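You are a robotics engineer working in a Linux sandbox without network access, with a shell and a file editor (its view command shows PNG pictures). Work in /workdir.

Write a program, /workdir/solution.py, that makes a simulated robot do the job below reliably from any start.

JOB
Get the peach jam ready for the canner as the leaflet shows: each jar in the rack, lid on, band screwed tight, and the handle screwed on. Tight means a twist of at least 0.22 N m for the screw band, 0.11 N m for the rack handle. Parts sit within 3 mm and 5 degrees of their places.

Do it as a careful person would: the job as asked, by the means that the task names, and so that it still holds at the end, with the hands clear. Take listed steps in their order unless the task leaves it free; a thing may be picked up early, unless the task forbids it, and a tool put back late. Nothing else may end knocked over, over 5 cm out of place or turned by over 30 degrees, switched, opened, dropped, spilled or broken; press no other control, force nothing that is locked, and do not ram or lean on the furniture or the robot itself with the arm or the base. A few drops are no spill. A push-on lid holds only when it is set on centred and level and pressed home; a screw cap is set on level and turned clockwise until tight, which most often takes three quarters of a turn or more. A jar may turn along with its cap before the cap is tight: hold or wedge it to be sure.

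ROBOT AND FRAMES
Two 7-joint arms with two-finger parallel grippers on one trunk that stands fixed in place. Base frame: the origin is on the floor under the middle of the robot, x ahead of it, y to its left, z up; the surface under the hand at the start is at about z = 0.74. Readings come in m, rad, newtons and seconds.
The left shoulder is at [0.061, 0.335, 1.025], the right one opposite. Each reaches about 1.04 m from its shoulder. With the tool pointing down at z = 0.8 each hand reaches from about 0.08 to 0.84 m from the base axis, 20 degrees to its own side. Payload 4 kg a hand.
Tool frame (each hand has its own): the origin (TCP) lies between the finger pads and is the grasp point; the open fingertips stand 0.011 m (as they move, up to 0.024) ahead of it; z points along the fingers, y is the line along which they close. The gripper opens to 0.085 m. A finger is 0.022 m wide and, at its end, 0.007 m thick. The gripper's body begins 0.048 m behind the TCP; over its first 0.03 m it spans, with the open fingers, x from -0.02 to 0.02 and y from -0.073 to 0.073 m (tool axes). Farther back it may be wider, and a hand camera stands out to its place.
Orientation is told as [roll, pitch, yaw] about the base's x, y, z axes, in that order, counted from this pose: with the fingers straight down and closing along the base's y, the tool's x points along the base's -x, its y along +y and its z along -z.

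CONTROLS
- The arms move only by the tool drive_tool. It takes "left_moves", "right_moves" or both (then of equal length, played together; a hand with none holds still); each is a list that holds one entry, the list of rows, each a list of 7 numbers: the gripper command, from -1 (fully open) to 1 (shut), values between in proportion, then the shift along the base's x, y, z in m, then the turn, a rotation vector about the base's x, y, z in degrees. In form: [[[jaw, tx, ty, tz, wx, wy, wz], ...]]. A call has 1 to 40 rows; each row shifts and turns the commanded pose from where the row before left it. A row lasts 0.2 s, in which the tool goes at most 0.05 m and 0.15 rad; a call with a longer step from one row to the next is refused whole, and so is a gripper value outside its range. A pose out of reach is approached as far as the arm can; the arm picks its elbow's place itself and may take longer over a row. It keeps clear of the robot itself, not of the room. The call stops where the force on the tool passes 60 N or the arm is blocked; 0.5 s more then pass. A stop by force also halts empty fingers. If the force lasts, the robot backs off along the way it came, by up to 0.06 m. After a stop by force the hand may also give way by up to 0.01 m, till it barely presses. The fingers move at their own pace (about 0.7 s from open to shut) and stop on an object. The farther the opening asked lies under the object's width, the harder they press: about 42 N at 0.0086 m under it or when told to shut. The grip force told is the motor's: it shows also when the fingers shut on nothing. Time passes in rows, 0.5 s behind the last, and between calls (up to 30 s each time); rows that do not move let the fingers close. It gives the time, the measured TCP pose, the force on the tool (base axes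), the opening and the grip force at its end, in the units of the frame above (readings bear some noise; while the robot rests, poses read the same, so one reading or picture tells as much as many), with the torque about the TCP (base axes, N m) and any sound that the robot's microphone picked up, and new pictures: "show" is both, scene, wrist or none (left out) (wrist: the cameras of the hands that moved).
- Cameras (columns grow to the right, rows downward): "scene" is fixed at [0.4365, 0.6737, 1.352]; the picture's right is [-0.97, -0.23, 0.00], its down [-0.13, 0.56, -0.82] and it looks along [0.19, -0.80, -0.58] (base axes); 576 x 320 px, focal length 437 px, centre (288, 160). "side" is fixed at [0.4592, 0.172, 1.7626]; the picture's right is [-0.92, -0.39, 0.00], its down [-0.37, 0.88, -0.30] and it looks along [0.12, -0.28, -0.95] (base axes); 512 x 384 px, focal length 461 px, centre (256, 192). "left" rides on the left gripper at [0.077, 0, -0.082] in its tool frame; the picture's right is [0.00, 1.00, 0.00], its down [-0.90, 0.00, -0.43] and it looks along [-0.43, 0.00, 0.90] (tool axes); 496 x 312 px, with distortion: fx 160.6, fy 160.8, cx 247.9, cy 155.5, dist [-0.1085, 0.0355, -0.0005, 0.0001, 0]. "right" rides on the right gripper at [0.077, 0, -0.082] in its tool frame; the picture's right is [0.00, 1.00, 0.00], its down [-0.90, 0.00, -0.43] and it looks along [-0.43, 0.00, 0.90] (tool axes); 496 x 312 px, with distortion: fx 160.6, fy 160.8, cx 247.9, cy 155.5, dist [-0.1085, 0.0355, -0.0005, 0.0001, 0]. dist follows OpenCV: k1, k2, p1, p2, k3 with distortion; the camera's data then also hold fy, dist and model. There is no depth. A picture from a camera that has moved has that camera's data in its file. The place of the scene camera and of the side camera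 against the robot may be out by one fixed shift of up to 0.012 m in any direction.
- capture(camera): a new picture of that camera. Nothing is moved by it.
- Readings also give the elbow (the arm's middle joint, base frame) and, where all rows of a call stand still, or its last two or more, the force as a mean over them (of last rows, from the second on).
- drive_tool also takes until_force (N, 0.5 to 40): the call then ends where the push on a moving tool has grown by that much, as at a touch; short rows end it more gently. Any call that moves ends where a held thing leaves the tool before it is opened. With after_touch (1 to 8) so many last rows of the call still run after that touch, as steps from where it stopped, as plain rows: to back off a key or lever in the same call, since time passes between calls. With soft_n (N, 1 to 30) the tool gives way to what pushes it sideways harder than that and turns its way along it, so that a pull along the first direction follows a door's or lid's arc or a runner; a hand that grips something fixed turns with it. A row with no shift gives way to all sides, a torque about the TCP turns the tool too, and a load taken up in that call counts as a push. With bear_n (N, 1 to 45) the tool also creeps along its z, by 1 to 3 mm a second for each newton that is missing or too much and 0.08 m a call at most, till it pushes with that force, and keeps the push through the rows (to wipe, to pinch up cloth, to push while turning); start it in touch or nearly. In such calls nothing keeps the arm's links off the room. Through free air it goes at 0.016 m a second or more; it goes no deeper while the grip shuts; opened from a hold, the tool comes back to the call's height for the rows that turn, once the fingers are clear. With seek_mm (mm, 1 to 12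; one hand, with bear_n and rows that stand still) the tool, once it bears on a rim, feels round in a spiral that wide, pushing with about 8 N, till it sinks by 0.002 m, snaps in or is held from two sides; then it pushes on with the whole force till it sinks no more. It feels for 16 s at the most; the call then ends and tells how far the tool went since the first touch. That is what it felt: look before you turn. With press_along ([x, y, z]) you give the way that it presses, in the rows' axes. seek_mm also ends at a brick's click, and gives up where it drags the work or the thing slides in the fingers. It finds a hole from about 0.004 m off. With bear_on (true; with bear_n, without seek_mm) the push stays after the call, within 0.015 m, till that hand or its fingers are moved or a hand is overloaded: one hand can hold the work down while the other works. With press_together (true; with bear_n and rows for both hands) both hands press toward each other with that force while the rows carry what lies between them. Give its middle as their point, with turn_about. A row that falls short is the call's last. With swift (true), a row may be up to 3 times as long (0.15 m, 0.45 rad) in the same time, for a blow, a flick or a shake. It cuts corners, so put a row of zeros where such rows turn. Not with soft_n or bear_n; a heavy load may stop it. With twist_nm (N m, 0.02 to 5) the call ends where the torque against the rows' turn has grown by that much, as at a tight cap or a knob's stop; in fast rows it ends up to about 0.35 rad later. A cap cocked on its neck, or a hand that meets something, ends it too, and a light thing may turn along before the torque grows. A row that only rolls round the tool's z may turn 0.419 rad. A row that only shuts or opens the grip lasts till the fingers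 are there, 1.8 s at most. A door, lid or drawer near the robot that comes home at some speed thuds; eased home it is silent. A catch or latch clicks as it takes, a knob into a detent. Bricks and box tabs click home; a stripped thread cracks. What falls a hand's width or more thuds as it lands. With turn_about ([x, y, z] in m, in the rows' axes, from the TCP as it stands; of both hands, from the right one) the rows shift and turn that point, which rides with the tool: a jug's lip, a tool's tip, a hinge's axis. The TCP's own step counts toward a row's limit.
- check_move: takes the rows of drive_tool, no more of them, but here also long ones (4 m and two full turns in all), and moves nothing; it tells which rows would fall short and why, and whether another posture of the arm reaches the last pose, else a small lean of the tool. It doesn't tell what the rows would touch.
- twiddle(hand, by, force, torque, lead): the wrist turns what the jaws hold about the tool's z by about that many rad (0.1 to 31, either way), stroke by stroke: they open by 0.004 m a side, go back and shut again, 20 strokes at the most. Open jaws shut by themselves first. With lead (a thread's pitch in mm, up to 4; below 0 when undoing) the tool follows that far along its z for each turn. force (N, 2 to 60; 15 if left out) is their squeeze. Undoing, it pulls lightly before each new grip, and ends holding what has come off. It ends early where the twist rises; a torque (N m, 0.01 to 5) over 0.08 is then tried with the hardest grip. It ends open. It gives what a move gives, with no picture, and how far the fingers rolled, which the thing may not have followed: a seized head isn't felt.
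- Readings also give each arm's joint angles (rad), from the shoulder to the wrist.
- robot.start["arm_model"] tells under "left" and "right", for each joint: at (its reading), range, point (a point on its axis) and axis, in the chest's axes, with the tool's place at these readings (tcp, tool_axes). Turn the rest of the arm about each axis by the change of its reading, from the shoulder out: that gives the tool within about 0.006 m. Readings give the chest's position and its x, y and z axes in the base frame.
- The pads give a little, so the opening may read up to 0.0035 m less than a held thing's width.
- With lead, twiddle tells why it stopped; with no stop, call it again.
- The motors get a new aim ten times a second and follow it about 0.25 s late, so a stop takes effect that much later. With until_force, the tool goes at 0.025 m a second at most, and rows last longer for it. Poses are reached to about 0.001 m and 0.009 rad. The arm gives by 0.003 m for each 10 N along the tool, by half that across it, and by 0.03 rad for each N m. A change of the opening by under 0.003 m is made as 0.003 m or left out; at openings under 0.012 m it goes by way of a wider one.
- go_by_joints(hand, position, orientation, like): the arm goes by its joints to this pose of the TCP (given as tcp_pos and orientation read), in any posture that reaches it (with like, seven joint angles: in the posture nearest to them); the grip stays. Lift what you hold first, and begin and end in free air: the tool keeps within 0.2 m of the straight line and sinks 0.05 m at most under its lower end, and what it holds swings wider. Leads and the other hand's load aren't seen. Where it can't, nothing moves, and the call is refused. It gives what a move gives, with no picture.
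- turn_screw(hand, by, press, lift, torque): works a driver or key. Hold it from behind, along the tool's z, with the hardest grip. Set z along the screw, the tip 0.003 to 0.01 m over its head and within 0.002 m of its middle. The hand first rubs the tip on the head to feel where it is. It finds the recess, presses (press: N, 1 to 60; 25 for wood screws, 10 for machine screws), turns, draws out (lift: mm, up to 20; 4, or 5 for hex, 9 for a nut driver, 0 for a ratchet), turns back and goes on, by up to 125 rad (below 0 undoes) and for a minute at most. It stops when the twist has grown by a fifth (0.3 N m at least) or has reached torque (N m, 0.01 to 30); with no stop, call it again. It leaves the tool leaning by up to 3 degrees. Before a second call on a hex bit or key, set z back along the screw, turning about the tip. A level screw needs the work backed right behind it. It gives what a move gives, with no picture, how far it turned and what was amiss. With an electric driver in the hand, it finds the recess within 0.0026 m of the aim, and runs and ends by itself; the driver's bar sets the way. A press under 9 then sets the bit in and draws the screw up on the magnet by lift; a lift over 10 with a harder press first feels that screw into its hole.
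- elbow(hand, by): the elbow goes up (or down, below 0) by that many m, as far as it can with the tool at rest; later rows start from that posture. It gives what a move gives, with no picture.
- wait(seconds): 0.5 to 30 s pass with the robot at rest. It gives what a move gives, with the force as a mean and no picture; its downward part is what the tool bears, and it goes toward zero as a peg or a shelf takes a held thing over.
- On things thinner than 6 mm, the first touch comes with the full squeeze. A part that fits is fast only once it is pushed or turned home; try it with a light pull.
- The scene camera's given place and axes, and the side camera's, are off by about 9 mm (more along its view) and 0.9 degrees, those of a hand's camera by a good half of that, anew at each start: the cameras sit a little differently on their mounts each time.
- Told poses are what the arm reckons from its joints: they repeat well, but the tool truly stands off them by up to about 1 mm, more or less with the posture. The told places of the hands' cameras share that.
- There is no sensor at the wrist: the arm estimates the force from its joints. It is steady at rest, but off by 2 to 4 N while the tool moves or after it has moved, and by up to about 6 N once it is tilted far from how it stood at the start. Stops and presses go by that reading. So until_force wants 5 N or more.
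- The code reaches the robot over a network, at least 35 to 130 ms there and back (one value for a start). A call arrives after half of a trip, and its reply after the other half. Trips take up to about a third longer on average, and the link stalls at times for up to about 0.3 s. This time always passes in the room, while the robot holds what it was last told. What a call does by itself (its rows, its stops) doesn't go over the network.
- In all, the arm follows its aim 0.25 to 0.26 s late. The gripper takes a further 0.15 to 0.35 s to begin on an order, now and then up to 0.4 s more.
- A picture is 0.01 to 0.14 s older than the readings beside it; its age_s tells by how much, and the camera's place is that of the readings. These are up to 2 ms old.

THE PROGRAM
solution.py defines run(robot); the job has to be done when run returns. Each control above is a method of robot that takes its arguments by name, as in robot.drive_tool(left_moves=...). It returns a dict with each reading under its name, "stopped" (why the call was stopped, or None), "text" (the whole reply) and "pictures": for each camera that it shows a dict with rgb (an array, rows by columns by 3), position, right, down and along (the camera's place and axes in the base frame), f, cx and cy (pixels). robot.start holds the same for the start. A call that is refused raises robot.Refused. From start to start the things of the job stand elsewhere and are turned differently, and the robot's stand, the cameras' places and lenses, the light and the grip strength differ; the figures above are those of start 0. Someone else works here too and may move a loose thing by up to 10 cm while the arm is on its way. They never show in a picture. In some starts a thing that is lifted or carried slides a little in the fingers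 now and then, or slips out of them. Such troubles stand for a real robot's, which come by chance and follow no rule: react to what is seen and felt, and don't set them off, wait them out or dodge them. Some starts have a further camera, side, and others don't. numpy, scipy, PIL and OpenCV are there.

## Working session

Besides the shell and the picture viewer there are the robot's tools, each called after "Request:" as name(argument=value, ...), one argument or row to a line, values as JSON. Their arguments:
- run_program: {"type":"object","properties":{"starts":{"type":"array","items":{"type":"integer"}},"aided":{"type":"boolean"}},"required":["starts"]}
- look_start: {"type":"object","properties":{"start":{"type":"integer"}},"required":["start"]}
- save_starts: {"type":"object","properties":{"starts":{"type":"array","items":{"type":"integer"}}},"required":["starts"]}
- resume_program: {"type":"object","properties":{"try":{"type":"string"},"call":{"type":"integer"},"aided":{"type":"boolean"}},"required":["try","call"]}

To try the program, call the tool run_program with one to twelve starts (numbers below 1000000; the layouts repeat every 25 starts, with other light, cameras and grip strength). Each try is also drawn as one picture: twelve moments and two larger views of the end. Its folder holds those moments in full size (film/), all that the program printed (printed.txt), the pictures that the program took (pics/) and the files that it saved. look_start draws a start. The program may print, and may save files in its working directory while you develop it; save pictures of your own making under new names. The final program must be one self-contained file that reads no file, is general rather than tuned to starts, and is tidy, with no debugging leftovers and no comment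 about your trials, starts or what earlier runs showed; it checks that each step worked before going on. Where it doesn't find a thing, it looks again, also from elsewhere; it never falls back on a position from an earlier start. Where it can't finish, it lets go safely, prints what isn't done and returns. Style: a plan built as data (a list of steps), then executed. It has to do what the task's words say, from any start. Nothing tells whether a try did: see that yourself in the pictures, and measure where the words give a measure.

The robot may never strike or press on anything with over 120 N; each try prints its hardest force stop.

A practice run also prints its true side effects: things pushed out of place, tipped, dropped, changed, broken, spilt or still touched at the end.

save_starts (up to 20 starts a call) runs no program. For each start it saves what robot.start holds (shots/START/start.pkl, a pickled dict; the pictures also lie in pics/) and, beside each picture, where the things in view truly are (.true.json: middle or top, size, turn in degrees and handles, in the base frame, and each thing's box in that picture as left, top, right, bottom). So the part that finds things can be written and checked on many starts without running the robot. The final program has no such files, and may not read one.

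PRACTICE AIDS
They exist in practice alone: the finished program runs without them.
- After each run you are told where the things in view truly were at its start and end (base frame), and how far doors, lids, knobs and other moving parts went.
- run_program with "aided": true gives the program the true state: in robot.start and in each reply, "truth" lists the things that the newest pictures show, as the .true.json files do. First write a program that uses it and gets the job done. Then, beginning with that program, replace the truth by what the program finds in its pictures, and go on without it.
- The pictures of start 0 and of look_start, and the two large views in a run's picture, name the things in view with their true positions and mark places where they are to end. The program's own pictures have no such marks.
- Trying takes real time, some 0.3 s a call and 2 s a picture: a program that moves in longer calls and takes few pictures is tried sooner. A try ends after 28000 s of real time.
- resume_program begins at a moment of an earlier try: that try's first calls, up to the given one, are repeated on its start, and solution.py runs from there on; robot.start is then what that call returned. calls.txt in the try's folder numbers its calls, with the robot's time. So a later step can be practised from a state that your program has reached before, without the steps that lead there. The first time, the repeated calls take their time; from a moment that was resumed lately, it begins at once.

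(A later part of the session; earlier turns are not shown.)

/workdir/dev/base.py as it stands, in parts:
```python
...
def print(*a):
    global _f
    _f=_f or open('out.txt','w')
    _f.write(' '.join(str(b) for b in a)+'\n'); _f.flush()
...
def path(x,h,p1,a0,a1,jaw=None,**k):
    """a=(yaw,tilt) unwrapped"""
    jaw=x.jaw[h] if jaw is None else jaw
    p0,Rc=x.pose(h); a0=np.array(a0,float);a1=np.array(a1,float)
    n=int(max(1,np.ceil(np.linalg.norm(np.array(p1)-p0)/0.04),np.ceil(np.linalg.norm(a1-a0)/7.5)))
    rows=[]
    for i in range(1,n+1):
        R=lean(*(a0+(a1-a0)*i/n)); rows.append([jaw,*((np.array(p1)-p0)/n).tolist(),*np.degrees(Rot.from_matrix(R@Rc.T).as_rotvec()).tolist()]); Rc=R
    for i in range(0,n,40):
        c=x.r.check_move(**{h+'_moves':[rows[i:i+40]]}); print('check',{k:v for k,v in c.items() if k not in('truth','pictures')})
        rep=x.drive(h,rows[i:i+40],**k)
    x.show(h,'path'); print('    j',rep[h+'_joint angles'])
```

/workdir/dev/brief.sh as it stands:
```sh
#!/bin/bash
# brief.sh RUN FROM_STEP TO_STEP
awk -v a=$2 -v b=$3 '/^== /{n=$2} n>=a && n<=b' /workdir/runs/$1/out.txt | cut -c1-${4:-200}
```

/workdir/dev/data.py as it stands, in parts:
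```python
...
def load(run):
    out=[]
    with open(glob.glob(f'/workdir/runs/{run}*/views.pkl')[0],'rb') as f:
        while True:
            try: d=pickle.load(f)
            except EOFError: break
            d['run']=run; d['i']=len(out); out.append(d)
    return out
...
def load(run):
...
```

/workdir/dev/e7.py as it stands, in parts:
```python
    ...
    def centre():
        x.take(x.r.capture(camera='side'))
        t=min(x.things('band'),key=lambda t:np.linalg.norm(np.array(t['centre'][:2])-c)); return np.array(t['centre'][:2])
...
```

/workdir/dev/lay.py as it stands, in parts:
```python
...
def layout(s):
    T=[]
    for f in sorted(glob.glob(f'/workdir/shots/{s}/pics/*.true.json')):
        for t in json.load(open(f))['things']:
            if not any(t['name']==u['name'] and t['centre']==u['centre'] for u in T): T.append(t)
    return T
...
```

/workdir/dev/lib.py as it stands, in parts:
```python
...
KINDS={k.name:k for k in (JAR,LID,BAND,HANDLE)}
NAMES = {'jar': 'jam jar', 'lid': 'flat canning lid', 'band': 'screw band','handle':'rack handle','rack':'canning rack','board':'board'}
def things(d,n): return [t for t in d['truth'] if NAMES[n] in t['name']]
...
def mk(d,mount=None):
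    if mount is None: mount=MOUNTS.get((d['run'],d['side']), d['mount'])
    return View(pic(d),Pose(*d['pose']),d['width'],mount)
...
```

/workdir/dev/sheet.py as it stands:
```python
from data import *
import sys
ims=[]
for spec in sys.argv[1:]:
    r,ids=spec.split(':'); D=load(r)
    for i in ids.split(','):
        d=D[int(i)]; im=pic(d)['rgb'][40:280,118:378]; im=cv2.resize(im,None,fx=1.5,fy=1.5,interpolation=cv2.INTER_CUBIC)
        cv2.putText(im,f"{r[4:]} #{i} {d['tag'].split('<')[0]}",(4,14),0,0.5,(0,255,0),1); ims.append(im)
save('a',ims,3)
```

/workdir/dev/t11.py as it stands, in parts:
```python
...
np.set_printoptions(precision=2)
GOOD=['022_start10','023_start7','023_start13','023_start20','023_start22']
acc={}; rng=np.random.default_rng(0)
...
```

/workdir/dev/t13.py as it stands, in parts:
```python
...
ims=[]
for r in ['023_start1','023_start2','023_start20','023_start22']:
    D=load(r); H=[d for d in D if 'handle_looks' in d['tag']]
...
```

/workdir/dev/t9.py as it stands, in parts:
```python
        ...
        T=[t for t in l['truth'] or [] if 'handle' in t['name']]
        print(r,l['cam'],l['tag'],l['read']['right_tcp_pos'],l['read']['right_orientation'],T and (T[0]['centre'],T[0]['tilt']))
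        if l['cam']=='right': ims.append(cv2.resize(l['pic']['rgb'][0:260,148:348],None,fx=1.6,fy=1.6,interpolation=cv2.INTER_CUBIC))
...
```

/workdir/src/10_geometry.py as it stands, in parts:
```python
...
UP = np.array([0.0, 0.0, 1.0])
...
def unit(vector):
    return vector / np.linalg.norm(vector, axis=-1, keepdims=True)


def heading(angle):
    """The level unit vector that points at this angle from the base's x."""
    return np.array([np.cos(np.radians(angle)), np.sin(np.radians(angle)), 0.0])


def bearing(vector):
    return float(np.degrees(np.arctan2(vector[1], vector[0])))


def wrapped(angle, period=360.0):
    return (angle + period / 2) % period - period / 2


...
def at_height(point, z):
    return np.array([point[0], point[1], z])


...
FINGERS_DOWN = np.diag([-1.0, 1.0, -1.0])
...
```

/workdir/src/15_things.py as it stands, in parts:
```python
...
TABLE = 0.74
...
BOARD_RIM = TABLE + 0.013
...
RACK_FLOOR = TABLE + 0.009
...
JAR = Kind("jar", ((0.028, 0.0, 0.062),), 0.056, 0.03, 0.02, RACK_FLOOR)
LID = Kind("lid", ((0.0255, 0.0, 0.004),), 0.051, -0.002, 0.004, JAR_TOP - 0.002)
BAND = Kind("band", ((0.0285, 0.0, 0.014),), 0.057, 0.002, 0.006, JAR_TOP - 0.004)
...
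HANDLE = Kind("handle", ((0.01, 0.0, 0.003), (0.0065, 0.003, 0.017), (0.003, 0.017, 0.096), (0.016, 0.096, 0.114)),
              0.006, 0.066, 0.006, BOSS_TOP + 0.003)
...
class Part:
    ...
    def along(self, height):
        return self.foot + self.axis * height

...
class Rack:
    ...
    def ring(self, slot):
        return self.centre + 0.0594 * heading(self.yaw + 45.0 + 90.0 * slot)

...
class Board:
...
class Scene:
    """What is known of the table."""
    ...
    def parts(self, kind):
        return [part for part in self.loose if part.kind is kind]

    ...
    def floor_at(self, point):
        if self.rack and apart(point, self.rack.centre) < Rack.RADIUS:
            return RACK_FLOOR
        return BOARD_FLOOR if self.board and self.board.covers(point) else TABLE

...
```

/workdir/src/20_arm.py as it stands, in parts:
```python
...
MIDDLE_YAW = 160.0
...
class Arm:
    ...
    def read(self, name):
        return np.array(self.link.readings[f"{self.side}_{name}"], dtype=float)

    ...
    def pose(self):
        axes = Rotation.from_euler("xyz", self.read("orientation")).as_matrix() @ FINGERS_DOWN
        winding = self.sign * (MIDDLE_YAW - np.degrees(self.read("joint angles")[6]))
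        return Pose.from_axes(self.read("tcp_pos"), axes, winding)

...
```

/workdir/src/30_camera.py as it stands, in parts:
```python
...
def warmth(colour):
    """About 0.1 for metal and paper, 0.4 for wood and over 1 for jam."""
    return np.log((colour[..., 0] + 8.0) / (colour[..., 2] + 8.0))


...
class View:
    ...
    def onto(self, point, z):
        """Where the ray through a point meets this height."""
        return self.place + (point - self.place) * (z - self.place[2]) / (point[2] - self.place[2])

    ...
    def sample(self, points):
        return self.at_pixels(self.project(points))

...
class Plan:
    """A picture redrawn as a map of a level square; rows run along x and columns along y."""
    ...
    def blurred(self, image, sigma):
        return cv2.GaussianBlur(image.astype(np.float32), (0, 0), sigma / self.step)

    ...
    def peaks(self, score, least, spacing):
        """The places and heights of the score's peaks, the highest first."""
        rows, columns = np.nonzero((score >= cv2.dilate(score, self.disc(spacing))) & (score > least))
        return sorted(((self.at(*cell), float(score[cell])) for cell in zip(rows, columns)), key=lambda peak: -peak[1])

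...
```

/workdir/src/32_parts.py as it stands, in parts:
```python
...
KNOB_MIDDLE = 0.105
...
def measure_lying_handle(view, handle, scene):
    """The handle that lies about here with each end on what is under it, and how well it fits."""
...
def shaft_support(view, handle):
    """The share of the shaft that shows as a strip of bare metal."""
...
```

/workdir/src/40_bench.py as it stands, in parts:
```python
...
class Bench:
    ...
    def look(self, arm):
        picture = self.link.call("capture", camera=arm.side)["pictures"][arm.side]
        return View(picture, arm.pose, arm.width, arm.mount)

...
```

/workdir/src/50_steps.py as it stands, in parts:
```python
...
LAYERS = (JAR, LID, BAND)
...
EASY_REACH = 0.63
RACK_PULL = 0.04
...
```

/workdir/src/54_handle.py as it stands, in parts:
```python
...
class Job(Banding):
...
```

```bash
cd /workdir; cut -c1-170 runs/026_start13/out.txt
```

```text
== 24 tighten the far right band call 403 t 699.0 cpu 1
     plan_tightening right [-258.   44.    0.] [290.  30.   0.]
    holder there H 0.22 T 1.26 yawH -258.01 yawT 169.60 FH [-0.1 -0.7 -2.3] FT [-1.6  0.  -0.2] 
    holder shut H 0.27 T 1.29 yawH -258.22 yawT 169.60 FH [-0.1  0.3 -1.9] FT [-1.7  0.1 -0.3] 
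    turner there H 0.26 T 0.46 yawH -258.22 yawT 289.98 FH [ 0.1  0.6 -1.9] FT [0.5 1.  2.3] 159.0 rel 91.0 rack -88.0
    turner shut H 0.18 T 0.51 yawH -258.22 yawT 289.98 FH [-0.3 -0.4 -2.6] FT [0.1 0.4 0.9] 159.0 rel 91.0 rack -88.0
      step 0 H -0.04 T 0.72 yawH -258.62 yawT 288.61 FH [-2.5  0.2 -2.9] FT [ 1.9 -1.7  1. ] 159.0 rel 89.0 rack -88.0
      step 1 H -0.19 T 0.92 yawH -258.81 yawT 286.72 FH [-2.8  0.1 -2.4] FT [ 0.7 -2.   1.5] 158.0 rel 89.0 rack -88.0
      step 2 H -0.13 T 0.81 yawH -258.73 yawT 284.83 FH [-2.  -0.1 -2.4] FT [-0.6 -1.6 -0.1] 159.0 rel 87.0 rack -88.0
      step 3 H -0.17 T 0.73 yawH -258.85 yawT 282.82 FH [-3.1 -0.9 -2.6] FT [ 1.7  0.3 -0.6] 158.0 rel 88.0 rack -88.0
      step 4 H -0.26 T 0.91 yawH -258.97 yawT 281.33 FH [-3.6 -0.7 -2.7] FT [ 2.6  0.9 -0.3] 158.0 rel 88.0 rack -88.0
      step 5 H -0.36 T 0.94 yawH -259.10 yawT 278.98 FH [-3.9 -0.5 -2.7] FT [ 2.8 -1.   0.7] 158.0 rel 87.0 rack -88.0
      step 6 H -0.40 T 1.20 yawH -259.14 yawT 276.98 FH [-4.4 -0.7 -2.3] FT [1.  0.9 1.1] 158.0 rel 86.0 rack -88.0
      step 7 H -0.43 T 1.20 yawH -259.14 yawT 275.37 FH [-4.3 -0.8 -2.5] FT [ 1.1 -0.7  0.2] 158.0 rel 86.0 rack -88.0
    turner open H 0.18 T 0.38 yawH -258.22 yawT 273.88 FH [-0.2 -0.3 -2. ] FT [ 0.2 -1.6  1.1] 159.0 rel 86.0 rack -88.0
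    turner shut H 0.04 T 0.70 yawH -258.22 yawT 290.27 FH [ 0.  -0.2 -2.1] FT [-1.1 -0.6  2. ] 159.0 rel 86.0 rack -88.0
      step 0 H -0.34 T 0.90 yawH -258.98 yawT 289.04 FH [-2.7 -0.4 -2.6] FT [-0.2  0.   3.5] 158.0 rel 86.0 rack -88.0
      step 1 H -0.24 T 0.83 yawH -258.91 yawT 287.23 FH [-2.5 -0.7 -2.6] FT [2.1 0.6 3.2] 158.0 rel 86.0 rack -88.0
      step 2 H -0.37 T 1.04 yawH -258.85 yawT 285.00 FH [-3.2 -1.3 -1.8] FT [1.5 0.7 0.2] 158.0 rel 86.0 rack -88.0
      step 3 H -0.27 T 1.02 yawH -258.85 yawT 282.91 FH [-2.8 -1.7 -1.6] FT [0.5 1.6 1.2] 158.0 rel 86.0 rack -88.0
      step 4 H -0.28 T 1.04 yawH -258.97 yawT 280.93 FH [-2.9 -1.6 -1.9] FT [-0.1  1.8  0.3] 158.0 rel 86.0 rack -88.0
      step 5 H -0.38 T 1.24 yawH -258.97 yawT 279.10 FH [-3.6 -1.9 -2.4] FT [0.4 1.6 1.5] 158.0 rel 86.0 rack -88.0
      step 6 H -0.61 T 1.37 yawH -259.14 yawT 277.38 FH [-3.9 -2.1 -1.8] FT [ 1.  -0.2  0.6] 158.0 rel 86.0 rack -88.0
      step 7 H -0.54 T 1.23 yawH -259.25 yawT 275.26 FH [-4.2 -1.9 -1.7] FT [ 2.2 -0.1 -0.5] 158.0 rel 85.0 rack -88.0
    turner open H 0.14 T 0.41 yawH -258.22 yawT 274.29 FH [-0.4 -0.2 -3.5] FT [ 0.4 -1.3  1.4] 159.0 rel 85.0 rack -88.0
    turner shut H 0.03 T 0.69 yawH -258.22 yawT 289.99 FH [-0.6 -0.1 -3.2] FT [-0.1 -1.   0.4] 159.0 rel 85.0 rack -88.0
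      step 0 H -0.47 T 1.20 yawH -258.98 yawT 289.10 FH [-3.9 -0.5 -2.8] FT [-0.3 -1.9 -0.8] 158.0 rel 85.0 rack -88.0
      step 1 H -0.41 T 0.99 yawH -258.98 yawT 286.89 FH [-3.  -0.8 -2.5] FT [ 1.4 -0.8  0.5] 158.0 rel 85.0 rack -88.0
      step 2 H -0.42 T 1.20 yawH -258.98 yawT 284.83 FH [-2.7 -1.  -2.5] FT [-2.5  0.1 -1. ] 158.0 rel 85.0 rack -88.0
      step 3 H -0.31 T 0.98 yawH -258.75 yawT 282.82 FH [-1.8 -0.9 -2.6] FT [-0.3 -0.4  1.2] 158.0 rel 85.0 rack -88.0
      step 4 H -0.33 T 0.81 yawH -258.87 yawT 280.90 FH [-2.1 -0.7 -2.6] FT [ 1.7 -0.2 -1.3] 158.0 rel 85.0 rack -88.0
      step 5 H -0.38 T 0.85 yawH -258.94 yawT 279.24 FH [-2.6 -0.4 -2.7] FT [ 1.2 -0.9  0.9] 158.0 rel 85.0 rack -88.0
      step 6 H -0.47 T 1.09 yawH -259.06 yawT 277.21 FH [-3.3 -0.4 -2.1] FT [ 0.9 -1.2 -0.2] 158.0 rel 85.0 rack -88.0
      step 7 H -0.63 T 1.28 yawH -259.12 yawT 275.35 FH [-4.3 -0.7 -2.5] FT [-0.7 -0.8 -0.6] 158.0 rel 85.0 rack -88.0
    turner open H 0.02 T 0.64 yawH -258.22 yawT 274.26 FH [-1.  -2.  -2.8] FT [ 0.   0.7 -0.4] 159.0 rel 85.0 rack -88.0
    holder open H 0.03 T 0.68 yawH -258.22 yawT 289.96 FH [-1.2 -1.8 -2.8] FT [-1.  -0.6  0.1] 
== 25 tighten the near right band call 490 t 778.4 cpu 2
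     plan_tightening right [-264.   44.    0.] [284.  30.   0.]
    holder there H 0.25 T -0.49 yawH -263.79 yawT 170.00 FH [1.1 0.1 0.5] FT [ 2.1 -1.3 -0.9] 
    holder shut H 0.21 T -0.51 yawH -264.19 yawT 170.00 FH [ 0.9 -0.5  0. ] FT [ 2.1 -1.2 -0.9] 
    turner there H 0.23 T 0.49 yawH -264.19 yawT 284.11 FH [ 0.9 -0.7 -0.2] FT [-0.2  1.4  1.7] 156.0 rel 193.0 rack -88.0
    turner shut H 0.21 T 0.56 yawH -264.16 yawT 283.80 FH [-0.4 -1.9 -0.4] FT [1.6 0.3 3.7] 156.0 rel 193.0 rack -88.0
      step 0 H -0.08 T 0.83 yawH -264.48 yawT 282.31 FH [-1.1 -2.2 -0.5] FT [1.3 1.4 2.6] 156.0 rel 191.0 rack -88.0
      step 1 H -0.22 T 0.89 yawH -264.77 yawT 280.47 FH [-1.6 -2.6 -0.2] FT [2.7 1.8 3.2] 155.0 rel 191.0 rack -88.0
      step 2 H -0.40 T 1.11 yawH -264.94 yawT 278.64 FH [-1.9 -2.8 -0.7] FT [1.4 1.9 2.5] 155.0 rel 189.0 rack -88.0
      step 3 H -0.43 T 1.05 yawH -264.94 yawT 277.18 FH [-2.1 -3.1 -0.8] FT [3. 1. 2.] 155.0 rel 189.0 rack -88.0
      step 4 H -0.35 T 0.97 yawH -264.82 yawT 274.69 FH [-2.9 -2.5 -0.3] FT [2.6 0.3 1.6] 155.0 rel 189.0 rack -88.0
      step 5 H -0.26 T 0.86 yawH -264.71 yawT 272.39 FH [-2.6 -2.4 -0.3] FT [2.3 1.7 0.9] 155.0 rel 189.0 rack -88.0
      step 6 H -0.16 T 0.64 yawH -264.37 yawT 270.13 FH [-3.  -2.2 -0.1] FT [3.  0.4 0.7] 156.0 rel 189.0 rack -88.0
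      step 7 H -0.16 T 0.66 yawH -264.37 yawT 268.15 FH [-2.7 -2.2 -0.6] FT [2.5 1.6 0.2] 156.0 rel 189.0 rack -88.0
    turner open H 0.13 T 0.67 yawH -264.19 yawT 267.75 FH [ 0.8 -1.  -0.7] FT [-1.7  0.   0.5] 156.0 rel 189.0 rack -88.0
    turner shut H 0.18 T 0.41 yawH -264.25 yawT 283.91 FH [-1.  -3.  -0.5] FT [1.8 1.3 0.3] 156.0 rel 189.0 rack -88.0
      step 0 H -0.40 T 1.21 yawH -265.11 yawT 283.02 FH [-1.4 -2.8 -0.4] FT [ 1.4 -0.4  0.4] 155.0 rel 189.0 rack -88.0
      step 1 H -0.53 T 1.12 yawH -265.17 yawT 280.93 FH [-2.  -2.9 -0.4] FT [2.9 0.9 0.2] 155.0 rel 188.0 rack -88.0
      step 2 H -0.46 T 1.00 yawH -265.11 yawT 278.93 FH [-2.1 -3.1 -0.5] FT [2.2 0.2 0.1] 155.0 rel 188.0 rack -88.0
      step 3 H -0.42 T 0.78 yawH -264.88 yawT 276.58 FH [-2.2 -2.7 -0.4] FT [2.8 1.4 1.7] 155.0 rel 188.0 rack -88.0
      step 4 H -0.37 T 0.95 yawH -264.88 yawT 274.51 FH [-2.5 -2.1 -1.2] FT [1.5 1.3 0.9] 155.0 rel 188.0 rack -88.0
      step 5 H -0.31 T 0.87 yawH -264.82 yawT 272.71 FH [-2.3 -1.5 -1.4] FT [0.9 1.6 1. ] 155.0 rel 188.0 rack -88.0
      step 6 H -0.25 T 0.87 yawH -264.69 yawT 270.39 FH [-2.5 -2.  -0.6] FT [ 1.6  1.8 -0.2] 155.0 rel 188.0 rack -88.0
      step 7 H -0.29 T 0.71 yawH -264.52 yawT 268.13 FH [-3.5 -3.1 -0.2] FT [3.2 0.6 0.2] 156.0 rel 187.0 rack -88.0
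    turner open H -0.09 T 0.41 yawH -264.19 yawT 267.98 FH [-0.4 -0.2  0.3] FT [ 0.5 -0.7 -0.3] 156.0 rel 187.0 rack -88.0
    holder open H -0.08 T 0.55 yawH -264.19 yawT 284.03 FH [-0.7 -0.6  0.3] FT [ 0.9 -0.7  0.7] 
== 26 tighten the near left band call 557 t 843.0 cpu 2
     plan_tightening left [264.  44.   0.] [-268.   30.    0.]
    holder there H 0.64 T 1.08 yawH 264.24 yawT -169.88 FH [-0.5  0.1 -1. ] FT [ 1.3 -1.9 -2.4] 
    holder shut H 0.49 T 1.08 yawH 264.24 yawT -169.88 FH [ 0.7  0.2 -0.7] FT [ 1.3 -1.9 -2.3] 
    turner there H 0.50 T 0.17 yawH 264.24 yawT -268.04 FH [ 0.7  0.2 -0.7] FT [-1.  -0.1  0.2] 157.0 rel 173.0 rack -88.0
    turner shut H 0.53 T 0.12 yawH 264.37 yawT -267.72 FH [ 2.9  2.  -1.1] FT [-4.1 -2.5  0.6] 158.0 rel 172.0 rack -88.0
      step 0 H 0.42 T 0.32 yawH 263.99 yawT -269.30 FH [ 1.8  2.3 -1.1] FT [-3.3 -2.   0.7] 157.0 rel 172.0 rack -88.0
      step 1 H 0.28 T 0.48 yawH 263.88 yawT -271.42 FH [ 2.5  2.2 -1.1] FT [-4.  -3.5  2.2] 157.0 rel 170.0 rack -88.0
      step 2 H 0.27 T 0.54 yawH 263.71 yawT -273.22 FH [ 2.2  2.3 -0.8] FT [-4.  -2.6  2.4] 157.0 rel 168.0 rack -88.0
      step 3 H 0.04 T 0.71 yawH 263.48 yawT -274.92 FH [ 3.1  2.5 -0.3] FT [-3.6 -3.2  2.6] 157.0 rel 166.0 rack -88.0
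      step 4 H -0.00 T 0.83 yawH 263.31 yawT -276.98 FH [ 2.7  3.  -0.4] FT [-1.9 -2.8  2.9] 156.0 rel 166.0 rack -88.0
      step 5 H 0.05 T 0.82 yawH 263.15 yawT -278.81 FH [ 2.4  3.5 -0.5] FT [-2.9 -2.8  1.2] 155.0 rel 166.0 rack -88.0
      step 6 H 0.11 T 0.82 yawH 263.31 yawT -280.82 FH [ 2.2  3.5 -1. ] FT [-2.1 -3.7  0.6] 155.0 rel 165.0 rack -88.0
      step 7 H 0.05 T 0.82 yawH 263.27 yawT -282.88 FH [ 2.4  3.  -1.1] FT [-4.  -4.1  1.9] 154.0 rel 165.0 rack -88.0
    turner open H 0.66 T 0.10 yawH 264.22 yawT -282.51 FH [-0.8  0.8 -0.3] FT [-0.2 -0.7 -0.7] 155.0 rel 165.0 rack -88.0
    holder open H 0.64 T 0.07 yawH 264.30 yawT -268.13 FH [-0.4  0.9 -0.8] FT [ 0.4 -1.8 -2.9] 
== 27 tighten the far left band call 596 t 885.9 cpu 3
     plan_tightening left [258.  44.   0.] [-274.   30.    0.]
    holder there H 0.97 T 1.26 yawH 257.90 yawT -170.00 FH [-0.7  1.1 -0.1] FT [ 1.7 -1.3  0.4] 
    holder shut H 1.00 T 1.21 yawH 257.90 yawT -170.00 FH [-0.7  1.9  0.5] FT [ 1.6 -1.3  0.4] 
    turner there H 1.01 T 0.14 yawH 257.90 yawT -273.97 FH [-0.9  1.8  0.4] FT [0.1 0.2 0.3] 157.0 rel 80.0 rack -88.0
    turner shut H 0.82 T 0.27 yawH 257.82 yawT -273.88 FH [2.7 2.1 0.8] FT [-2.   1.  -0.6] 157.0 rel 80.0 rack -88.0
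      step 0 H 0.63 T 0.42 yawH 257.53 yawT -275.49 FH [3.4 2.2 1.2] FT [-3.4  1.3  0.8] 157.0 rel 79.0 rack -88.0
      step 1 H 0.50 T 0.40 yawH 257.38 yawT -277.04 FH [4.7 2.  1. ] FT [-4.1 -0.3  0.4] 157.0 rel 77.0 rack -88.0
      step 2 H 0.11 T 0.71 yawH 257.03 yawT -279.07 FH [5.  0.4 1.9] FT [-4.6 -0.6  1.2] 156.0 rel 76.0 rack -88.0
    turner open H 0.79 T 0.05 yawH 257.90 yawT -279.10 FH [-0.1  0.7  1. ] FT [-0.5 -0.9  0.3] 157.0 rel 76.0 rack -88.0
    holder open H 0.81 T 0.06 yawH 257.90 yawT -274.00 FH [0.2 0.6 1. ] FT [-1.   0.3 -1.2] 
```

```bash
cd /workdir && sed -n '318,330p' runs/024_start3/calls.txt | cut -c1-330; echo; sed -n '566,574p' runs/024_start22/calls.txt | cut -c1-330; dev/brief.sh 024_start22 23 23 200;  dev/brief.sh 024_start22 28 28 200; dev/brief.sh 024_start2 23 23 200 | head
```

```text
318 521.5 s drive_tool
319 522.3 s drive_tool
320 523.1 s drive_tool
321 524.5 s drive_tool
322 532.0 s drive_tool
323 533.7 s drive_tool
324 540.7 s drive_tool
325 541.5 s drive_tool
326 542.3 s drive_tool
327 543.1 s drive_tool
328 543.9 s drive_tool
329 545.2 s drive_tool
330 546.6 s drive_tool

566 1005.9 s drive_tool
567 1006.0 s capture
568 1009.9 s drive_tool
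569 1015.7 s drive_tool
570 1016.5 s drive_tool
571 1017.4 s drive_tool
572 1018.2 s drive_tool
573 1019.0 s drive_tool
574 1020.2 s drive_tool
== 23 lay the handle ready call 425 t 755.4 cpu 62
     locate_handle see_handle #96 handle  shift [0.2 -1.0 -0.4] err [-0.9 -1.3 -0.8] lean 87/87
TROUBLE call 427 no hand gets at the handle [('ready_handle', 1811)]
     right t 760.0 [ 0.698  -0.008   0.8376] [-179.8  -25.4    0.2] F [-2.2  0.3  1.8] T [-0.2   0.16 -0.24] w 0.0853 0.0 j [ 0.7  0.9  0.3  1.2 -0.   0.6 -0.5]
     survey board [ 0.6735 -0.1619  0.753 ] leaflet True missing [0, 0, 0, 0] h[689.1 -14.4]
     locate_handle see_handle #102 handle  shift [-1.5 -1.2 0.1] err [-0.8 -1.1 -0.8] lean 87/87
     feel reach_round short [2.5] right [-174.  -24.  -10.] F [-1.2 -1.5  4.2] w 0.0244
TROUBLE call 450 the fingers met something on their way round the handle [('ready_handle', 1812), ('take_handle', 1781), ('reach_round', 1407)]
     right t 800.8 [ 0.7461 -0.0137  0.7737] [-174.3  -23.6  -10.3] F [-1.2 -1.5  4.2] T [-0.16  0.15 -0.09] w 0.0244 0.7 j [ 0.4  1.1  0.1  1.1 -0.2  0.5 -0.2]
     survey board [ 0.6724 -0.1652  0.753 ] leaflet True missing [0, 0, 0, 0] h[688.6 -13.9]
     locate_handle see_handle #108 handle  shift [-0.9 -1.5 0.1] err [-0.7 -1.0 -0.8] lean 87/87
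     take right [687.7 -15.4 750.0] [-174.  -23.  -10.] w 0.0067
     measure_held_handle see_held_handle #109 handle  NONE, prior err [-2.2 -1.2 -2.7] lean 87/88
     feel lay_handle_down short [-0.2] right [-80. -24.   0.] F [-0.7 -0.3  4.5] w 0.0067
     locate_handle see_handle #110 handle  NONE, prior err [12.1 0.9 0.3] lean 87/87
     locate_handle see_handle #111 handle  NONE, prior err [12.1 0.9 0.3] lean 87/87
     locate_handle see_handle #112 handle  shift [-7.0 -1.6 -0.1] err [1.5 -1.4 0.1] lean 87/87
== 28 screw the handle on call 562 t 993.6 cpu 78
     locate_handle see_handle #114 handle  shift [-0.2 -0.1 0.0] err [1.6 -1.4 0.2] lean 87/87
TROUBLE call 572 the left hand does not get to its pose [('screw_handle', 1857), ('mount_handle', 1822), ('take_handle', 1781), ('reach_round', 1405)]
     left t 1018.2 [ 0.7259 -0.1389  0.799 ] [103.7 -36.8  -0.2] F [-2.   0.3  1. ] T [ 0.16 -0.2   0.24] w 0.0244 0.1 j [ 0.3  1.3 -0.6  0.7  0.   0.8  1. ]
     rack #115 shift [-1.9 0.5] 0.3 err [-0.8 -0.4]
     survey board [ 0.6722 -0.1654  0.753 ] leaflet True missing [0, 0, 0, 0] h[746.9 -230.0]
     rack #128 shift [2.1 -0.1] -0.2 err [1.3 -0.5]
     locate_handle see_handle #129 handle  shift [-0.1 1.3 0.1] err [1.8 -1.4 0.3] lean 87/87
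     take left [746.8 -228.8 758.0] [103. -36.   0.] w 0.0067
     measure_held_handle see_held_handle #130 handle  shift [-0.0 1.6 2.5] err [-0.5 -0.0 -0.8] lean 89/87
     measure_held_handle see_held_handle #131 handle  shift [-2.2 -0.8 1.0] err [-0.9 -1.1 1.2] lean 2/2
     feel mount_handle short [0.6] left [30. 54.  0.] F [-2.2  0.3  4.3] w 0.0067
   ! 627 the left tool went since the first touch: [-0.004, 0.002, -0.0084]
   ! 627 stopped in row 3 (left hand): it sank and bears again, or is held from two sides; the commanded pose is now the measured one
     rack #132 NONE
     rack #133 shift [-4.1 1.8] 0.1 err [0.1 0.3]
     measure screw_handle #133 handle 0.63 shift [0.4 -0.7 0.0] err [0.5 -0.4 0.0] lean 0/0
   ! 639 fingers rolled: 7.994
   ! 640 fingers rolled: 7.994
   ! 641 fingers rolled: 2.635
   ! 641 stopped: the twist at the wrist rose to the torque asked for
== 23 lay the handle ready call 454 t 749.3 cpu 60
     locate_handle see_handle #98 handle  shift [-1.0 1.3 -0.2] err [-0.6 -0.0 -0.5] lean 82/82
TROUBLE call 456 no hand gets at the handle [('ready_handle', 1811)]
     right t 754.7 [ 0.7493 -0.2726  0.8319] [-180.   -25.5    0.4] F [-0.3 -0.4  0.2] T [ 0.15  0.05 -0.15] w 0.0847 0.0 j [ 0.2  0.8  0.1  1.4 -0.1  0.5 -0. ]
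     survey board [ 0.6645 -0.2017  0.753 ] leaflet True missing [0, 0, 0, 0] h[861.0 -306.0]
     locate_handle see_handle #104 handle  shift [-0.5 -0.2 -0.1] err [1.1 -1.0 -0.3] lean 82/82
TROUBLE call 473 no hand gets at the handle [('ready_handle', 1811)]
     right t 783.5 [ 0.7504 -0.273   0.8322] [-180.3  -25.9   -0.2] F [-0.6  0.8 -0.7] T [-0.17  0.   -0.15] w 0.0847 0.1 j [ 0.1  0.8  0.1  1.4 -0.   0.4 -0.1]
     survey board [ 0.6642 -0.2015  0.753 ] leaflet True missing [0, 0, 0, 0] h[861.4 -306.5]
     locate_handle see_handle #110 handle  shift [-2.3 0.9 -0.5] err [-0.2 -0.4 -0.5] lean 82/82
```

```bash
cd /workdir && cat dev/lay.py | cut -c1-250; python3 dev/lay.py 2>&1 | cut -c1-220 | head -30; python3 -c "
import json;d=json.load(open('shots/2/pics/000_side.true.json'));print(json.dumps(d)[:900])"
```

```text
import json,glob,numpy as np
def layout(s):
    T=[]
    for f in sorted(glob.glob(f'/workdir/shots/{s}/pics/*.true.json')):
        for t in json.load(open(f))['things']:
            if not any(t['name']==u['name'] and t['centre']==u['centre'] for u in T): T.append(t)
    return T
if __name__=='__main__':
    for s in range(25):
        T=layout(s); g=lambda n:[t for t in T if n in t['name']]
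        f=lambda t:'%.3f,%.3f'%tuple(t['centre'][:2])
        r=g('canning rack')[0];b=g('board')[0];h=g('handle')[0];tr=g('tray')[0]
        print(s,'rack',f(r),int(r['yaw']),'tray',f(tr),int(tr['yaw']),'board',f(b),int(b['yaw']),'H',f(h),h['centre'][2],int(h['yaw']),h['tilt'],'B',' '.join(f(t)+('' if t['centre'][2]>0.75 else 'T') for t in g('band')))
0 rack 0.716,-0.019 -89 tray 0.645,0.195 -90 board 0.678,-0.296 -96 H 0.874,-0.391 0.753 172 87 B 0.503,-0.353T 0.681,-0.378 0.764,-0.226 0.756,-0.304
1 rack 0.648,0.008 -176 tray 0.594,0.248 -93 board 0.615,-0.250 -90 H 0.693,-0.328 0.805 -90 0 B 0.529,-0.432T 0.615,-0.328 0.693,-0.172 0.693,-0.250
2 rack 0.723,0.071 -91 tray 0.644,0.301 -91 board 0.665,-0.200 -90 H 0.811,-0.276 0.758 -103 82 B 0.511,-0.310T 0.665,-0.278 0.743,-0.122 0.743,-0.200
3 rack 0.593,0.116 -97 tray 0.555,0.350 -90 board 0.565,-0.150 -90 H 0.723,-0.236 0.753 -30 87 B 0.397,-0.208T 0.581,-0.242 0.643,-0.072 0.643,-0.150
4 rack 0.668,0.027 -83 tray 0.605,0.250 -90 board 0.615,-0.250 -90 H 0.758,-0.278 0.758 19 83 B 0.537,-0.328 0.783,-0.364T 0.693,-0.172 0.693,-0.250
5 rack 0.599,-0.017 -91 tray 0.547,0.202 -88 board 0.565,-0.300 -90 H 0.710,-0.364 0.757 18 92 B 0.448,-0.475T 0.565,-0.378 0.643,-0.222 0.643,-0.300
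6 rack 0.719,0.029 -87 tray 0.648,0.249 -93 board 0.665,-0.250 -90 H 0.888,-0.328 0.753 144 87 B 0.510,-0.287T 0.739,-0.340 0.743,-0.172 0.743,-0.250
7 rack 0.623,0.023 -95 tray 0.555,0.250 -90 board 0.565,-0.250 -90 H 0.711,-0.272 0.758 46 83 B 0.665,-0.408T 0.545,-0.341 0.643,-0.172 0.643,-0.250
8 rack 0.672,0.112 -93 tray 0.605,0.350 -90 board 0.615,-0.150 -90 H 0.616,-0.246 0.758 -112 83 B 0.493,-0.306T 0.781,-0.258T 0.693,-0.072 0.693,-0.150
9 rack 0.698,0.113 -90 tray 0.645,0.348 -81 board 0.677,-0.147 -92 H 0.758,-0.268 0.758 -102 82 B 0.664,-0.319T 0.674,-0.225 0.758,-0.072 0.755,-0.150
10 rack 0.704,0.167 -87 tray 0.655,0.400 -90 board 0.675,-0.103 -92 H 0.814,-0.187 0.757 -136 92 B 0.503,-0.211T 0.746,-0.177 0.756,-0.028 0.753,-0.106
11 rack 0.716,0.145 -94 tray 0.642,0.400 -85 board 0.665,-0.100 -90 H 0.742,-0.199 0.757 -126 92 B 0.498,-0.169T 0.665,-0.178 0.743,-0.022 0.743,-0.100
12 rack 0.646,-0.017 -87 tray 0.605,0.200 -90 board 0.615,-0.300 -90 H 0.602,-0.406 0.761 -104 87 B 0.526,-0.484T 0.782,-0.342T 0.693,-0.222 0.693,-0.300
13 rack 0.695,0.015 -90 tray 0.650,0.246 -85 board 0.665,-0.250 -90 H 0.809,-0.130 0.757 145 92 B 0.596,-0.421T 0.720,-0.323 0.740,-0.172 0.743,-0.250
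14 rack 0.697,0.127 -86 tray 0.655,0.350 -90 board 0.665,-0.150 -90 H 0.820,-0.249 0.753 -9 87 B 0.505,-0.243T 0.665,-0.228 0.743,-0.072 0.747,-0.160
15 rack 0.703,-0.049 -88 tray 0.640,0.203 -90 board 0.665,-0.300 -90 H 0.827,-0.409 0.753 -15 87 B 0.554,-0.493T 0.665,-0.378 0.743,-0.222 0.756,-0.315
16 rack 0.664,0.126 -96 tray 0.605,0.350 -90 board 0.615,-0.150 -90 H 0.693,-0.228 0.805 -90 0 B 0.560,-0.333T 0.781,-0.231T 0.693,-0.072 0.693,-0.150
17 rack 0.706,-0.042 -78 tray 0.655,0.198 -90 board 0.695,-0.314 -89 H 0.759,-0.409 0.758 -86 83 B 0.618,-0.393 0.696,-0.392 0.772,-0.235 0.773,-0.313
18 rack 0.707,0.141 -77 tray 0.651,0.395 -89 board 0.684,-0.117 -91 H 0.761,-0.196 0.805 -91 0 B 0.505,-0.154T 0.683,-0.195 0.763,-0.040 0.762,-0.118
19 rack 0.717,0.032 -91 tray 0.655,0.250 -90 board 0.689,-0.245 -92 H 0.764,-0.326 0.805 -92 0 B 0.604,-0.332 0.686,-0.323 0.770,-0.170 0.767,-0.248
20 rack 0.694,0.035 -89 tray 0.655,0.250 -90 board 0.665,-0.250 -90 H 0.673,-0.113 0.758 -169 83 B 0.618,-0.433T 0.665,-0.328 0.743,-0.172 0.830,-0.262T
21 rack 0.595,0.015 -90 tray 0.555,0.250 -90 board 0.565,-0.250 -90 H 0.713,-0.115 0.753 19 87 B 0.441,-0.431T 0.721,-0.351T 0.643,-0.172 0.643,-0.250
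22 rack 0.709,0.119 -91 tray 0.643,0.346 -84 board 0.673,-0.159 -87 H 0.745,-0.009 0.754 98 87 B 0.493,-0.205T 0.677,-0.237 0.747,-0.078 0.751,-0.155
23 rack 0.670,0.061 -81 tray 0.605,0.300 -90 board 0.615,-0.200 -90 H 0.759,-0.293 0.757 -51 92 B 0.547,-0.374T 0.615,-0.278 0.697,-0.109 0.693,-0.200
24 rack 0.716,0.076 -78 tray 0.611,0.304 -91 board 0.673,-0.197 -91 H 0.826,-0.287 0.753 155 87 B 0.594,-0.381T 0.672,-0.275 0.753,-0.120 0.851,-0.206T
{"time_s": 0.0, "things": [{"name": "small canning rack", "centre": [0.723, 0.071, 0.757], "size": [0.192, 0.192, 0.033], "yaw": -91.0, "tilt": 0, "foot_top_z": [0.74, 0.773], "box": [148, 168, 225, 243]}, {"name": "little peach jam jar", "centre": [0.69, 0.345, 0.775], "size": [0.056, 0.056, 0.062], "yaw": -91.0, "tilt": 0, "foot_top_z": [0.744, 0.806], "box": [74, 260, 104, 280]}, {"name": "flat canning lid", "centre": [0.587, -0.122, 0.763], "size": [0.051, 0.051, 0.004], "yaw": -90.0, "tilt": 0, "foot_top_z": [0.761, 0.765], "box": [270, 200, 291, 220]}, {"name": "little peach jam jar", "centre": [0.688, 0.254, 0.775], "size": [0.056, 0.056, 0.062], "yaw": -91.0, "tilt": 0, "foot_top_z": [0.744, 0.806], "box": [110, 241, 139, 266]}, {"name": "flat canning lid", "centre": [0.587, -0.2, 0.763], "size": [0.051, 0.051, 0.004], "yaw": -90.0, "tilt": 0, "foot_top_z": [0.761, 0.765], "box":
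```

```bash
cd /workdir && cat > dev/off.py <<'E'
"""offline job on a true layout"""
import glob, pickle, time, numpy as np
for _f in sorted(glob.glob('/workdir/src/[1-6]*.py')): exec(compile(open(_f).read(), _f, 'exec'))
from lay import layout
np.set_printoptions(precision=4, suppress=True, linewidth=200)
class Stub:
    class Refused(Exception): pass
    start = {k: v for k, v in pickle.load(open('/workdir/shots/0/start.pkl', 'rb')).items() if k != 'pictures'}
def put(job, arm, pose):
    r = job.link.readings
    r[arm.side + '_tcp_pos'] = pose.point
    r[arm.side + '_orientation'] = Rotation.from_matrix(pose.axes @ FINGERS_DOWN).as_euler('xyz')
    j = list(r[arm.side + '_joint angles']); j[6] = np.radians(MIDDLE_YAW - arm.sign * pose.yaw); r[arm.side + '_joint angles'] = j
def true_handle(t):
    c = np.array(t['centre'])
    if t['tilt'] < 20: return Part(HANDLE, c - UP * 0.057)
    return None
HB = {0:None}
def lying(scene, c, b):
    a = heading(b); s, k = c - a * 0.057, c + a * 0.048
    s = at_height(s, scene.floor_at(s) + 0.01); k = at_height(k, scene.floor_at(k) + 0.016)
    ax = unit(k - s); h = Part(HANDLE, s, ax)
    return h
def make(s):
    job = Job(Stub()); T = layout(s); sc = job.scene
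    g = lambda n: [t for t in T if n in t['name']]
    r, b = g('canning rack')[0], g('board')[0]
    sc.rack = Rack(at_height(r['centre'], RACK_FLOOR), wrapped(r['yaw'], 90.0))
    sc.board = Board(at_height(b['centre'], BOARD_RIM), wrapped(b['yaw'], 90.0))
    for kind, n in ((JAR, 'jam jar'), (LID, 'canning lid'), (BAND, 'screw band')):
        sc.loose += [Part(kind, np.array(t['centre']) - UP * kind.height / 2) for t in g(n)]
    job.T = T; job.h = g('handle')[0]
    for arm in (job.left, job.right): put(job, arm, arm.home)
    return job
def fill_rack(job):
    sc = job.scene
    pull = min(sc.rack.centre[0] - EASY_REACH, RACK_PULL)
    if pull > 0.008: sc.rack.centre[0] -= pull
    sc.loose = []
    for slot in range(4):
        sc.stacks[slot] = [Part(k, at_height(sc.rack.ring(slot), k.seat - (0.007 if k is BAND else 0))) for k in LAYERS]
E
cd dev && python3 - <<'E'
from lib import *
import subprocess
for r in ['024_start0','024_start1','024_start13','024_start2','024_start22','024_start3','023_start7','023_start20']:
    D=load(r)
    try:
        st=[d['state'] for d in D if d['state']['leaflet'] is not None][0]
        L=st['leaflet']; h=[p for p in st['loose'] if p[0]=='handle'][0]
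        print(r,'rack',st['rack'][0][:2],'leaflet',L[0]-L[2]@(L[1]*[1,0,1]),round(bearing(L[2][:,0])),'handle bearing',round(bearing(h[2])),[ (t['yaw'],t['tilt']) for d in D for t in things(d,'handle')][0])
    except Exception as e: print(r,repr(e))
E
python3 sheet.py 024_start22:110,111,112,96 024_start2:98
```

```text
024_start0 rack [ 0.716  -0.0206] leaflet [0.866  0.0154 0.74  ] -1 handle bearing -108 (172.0, 87)
024_start1 rack [0.6473 0.0083] leaflet [ 0.8063 -0.0127  0.74  ] 6 handle bearing 0 (-90.0, 0)
024_start13 rack [0.6939 0.0138] leaflet [ 0.8589 -0.0042  0.74  ] 0 handle bearing 56 (145.0, 92)
024_start2 rack [0.7231 0.0705] leaflet [0.8641 0.1305 0.74  ] 2 handle bearing 149 (-103.0, 82)
024_start22 rack [0.7099 0.1189] leaflet [0.8629 0.1249 0.74  ] 8 handle bearing 4 (98.0, 87)
024_start3 rack [0.5929 0.1164] leaflet [0.7669 0.1074 0.74  ] 3 handle bearing 67 (-30.0, 87)
023_start7 KeyError('state')
023_start20 KeyError('state')
```

View /workdir/v/a.png

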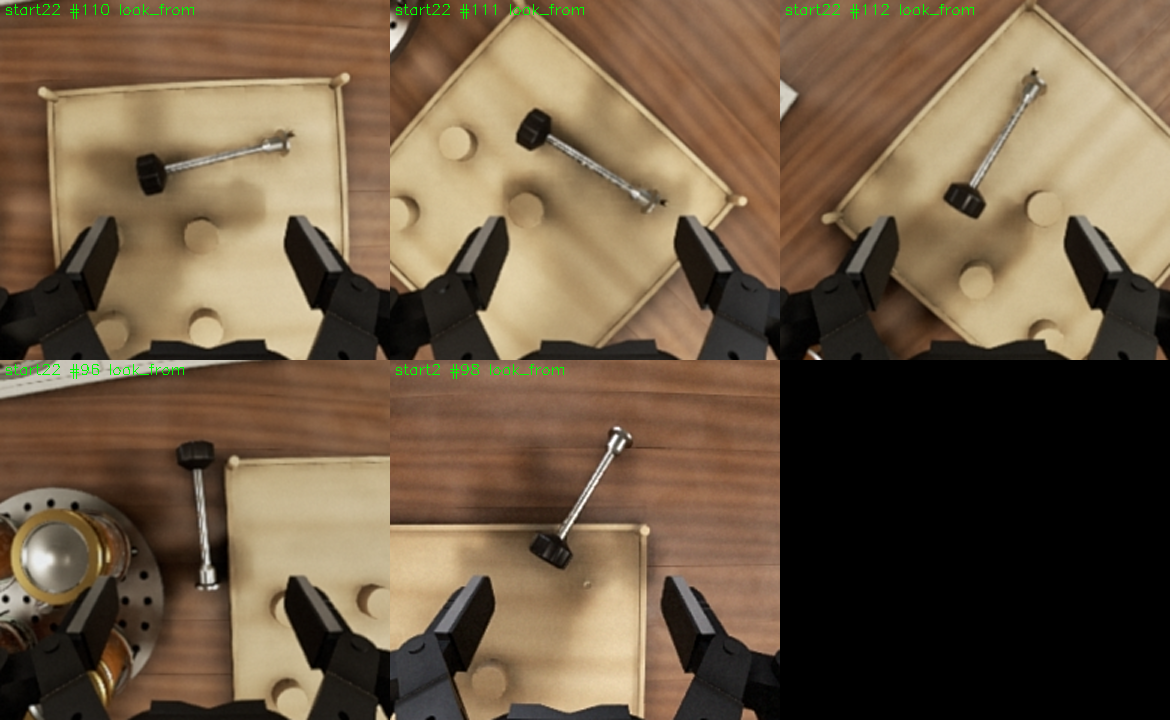

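```bash
cd /workdir/dev && cat > t14.py <<'E'
from lib import *
unpk = lambda p: Part(KINDS[p[0]], np.array(p[1]), np.array(p[2]))
def scene_of(d):
    s=Scene(); st=d['state']; f=lambda c,o: None if o is None else c(*o)
    s.rack,s.board,s.leaflet=f(Rack,st['rack']),f(Board,st['board']),f(Box,st['leaflet']); s.loose=[unpk(p) for p in st['loose']]; s.stacks=[[unpk(p) for p in t] for t in st['stacks']]
    return s
if __name__=='__main__':
  D=load('024_start22')
  for i in (110,111,112):
    d=D[i]; v=mk(d,d['mount']); s=scene_of(d); h=s.parts(HANDLE)[0]
    seen,fit=measure_lying_handle(v,h,s); print(i,'direct',round(fit,2),round(shaft_support(v,seen),2),seen.foot,bearing(seen.axis),bearing(h.axis))
    plan = Plan(v, at_height(h.along(KNOB_MIDDLE), TABLE + 0.016), 0.08, 0.002)
    grey = plan.rgb.mean(axis=2)
    black = (grey < 0.9 * np.median(grey[plan.clear])) & (np.abs(warmth(plan.rgb) - 0.05) < 0.25) & plan.clear
    axes = [unit(heading(angle) + UP * 0.06) for angle in range(0, 360, 2)]
    for spot,sc in plan.peaks(plan.blurred(black, 0.006) - plan.blurred(black, 0.02), 0.1, 0.008)[:4]:
        knob = v.onto(spot, s.floor_at(spot) + 0.016)
        g = max((Part(HANDLE, knob - axis * KNOB_MIDDLE, axis) for axis in axes), key=lambda g: shaft_support(v, g))
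        hh,fit=measure_lying_handle(v,g,s)
        print('   ',spot,round(sc,2),'guess',round(shaft_support(v,g),2),round(bearing(g.axis)),'fit',round(fit,2),round(shaft_support(v,hh),2), warmth(v.sample(spot[None,None])[0]), v.sample(spot[None,None])[0])
E
python3 t14.py
```

```text
110 direct 0.27 0.1 [ 0.7483 -0.2282  0.7579] 98.53460049436313 100.0
    [ 0.7198 -0.1279  0.756 ] 0.14 guess 1.0 104 fit 0.56 1.0 [[0.2202]] [[[30.4737 27.62   22.8706]]]
111 direct 0.21 0.0 [ 0.7517 -0.2274  0.758 ] 97.91393474567 100.0
    [ 0.7378 -0.1939  0.756 ] 0.18 guess 0.59 -78 fit 0.29 0.64 [[0.1156]] [[[144.1056 138.3761 127.506 ]]]
    [ 0.7218 -0.1259  0.756 ] 0.16 guess 1.0 102 fit 0.54 1.0 [[0.2]] [[[45.096  41.2449 35.4724]]]
112 direct 0.22 0.0 [ 0.7502 -0.2281  0.758 ] 97.50217457142693 100.0
    [ 0.7198 -0.1259  0.756 ] 0.23 guess 1.0 104 fit 0.48 1.0 [[0.1659]] [[[104.8284  96.5922  87.5795]]]
```

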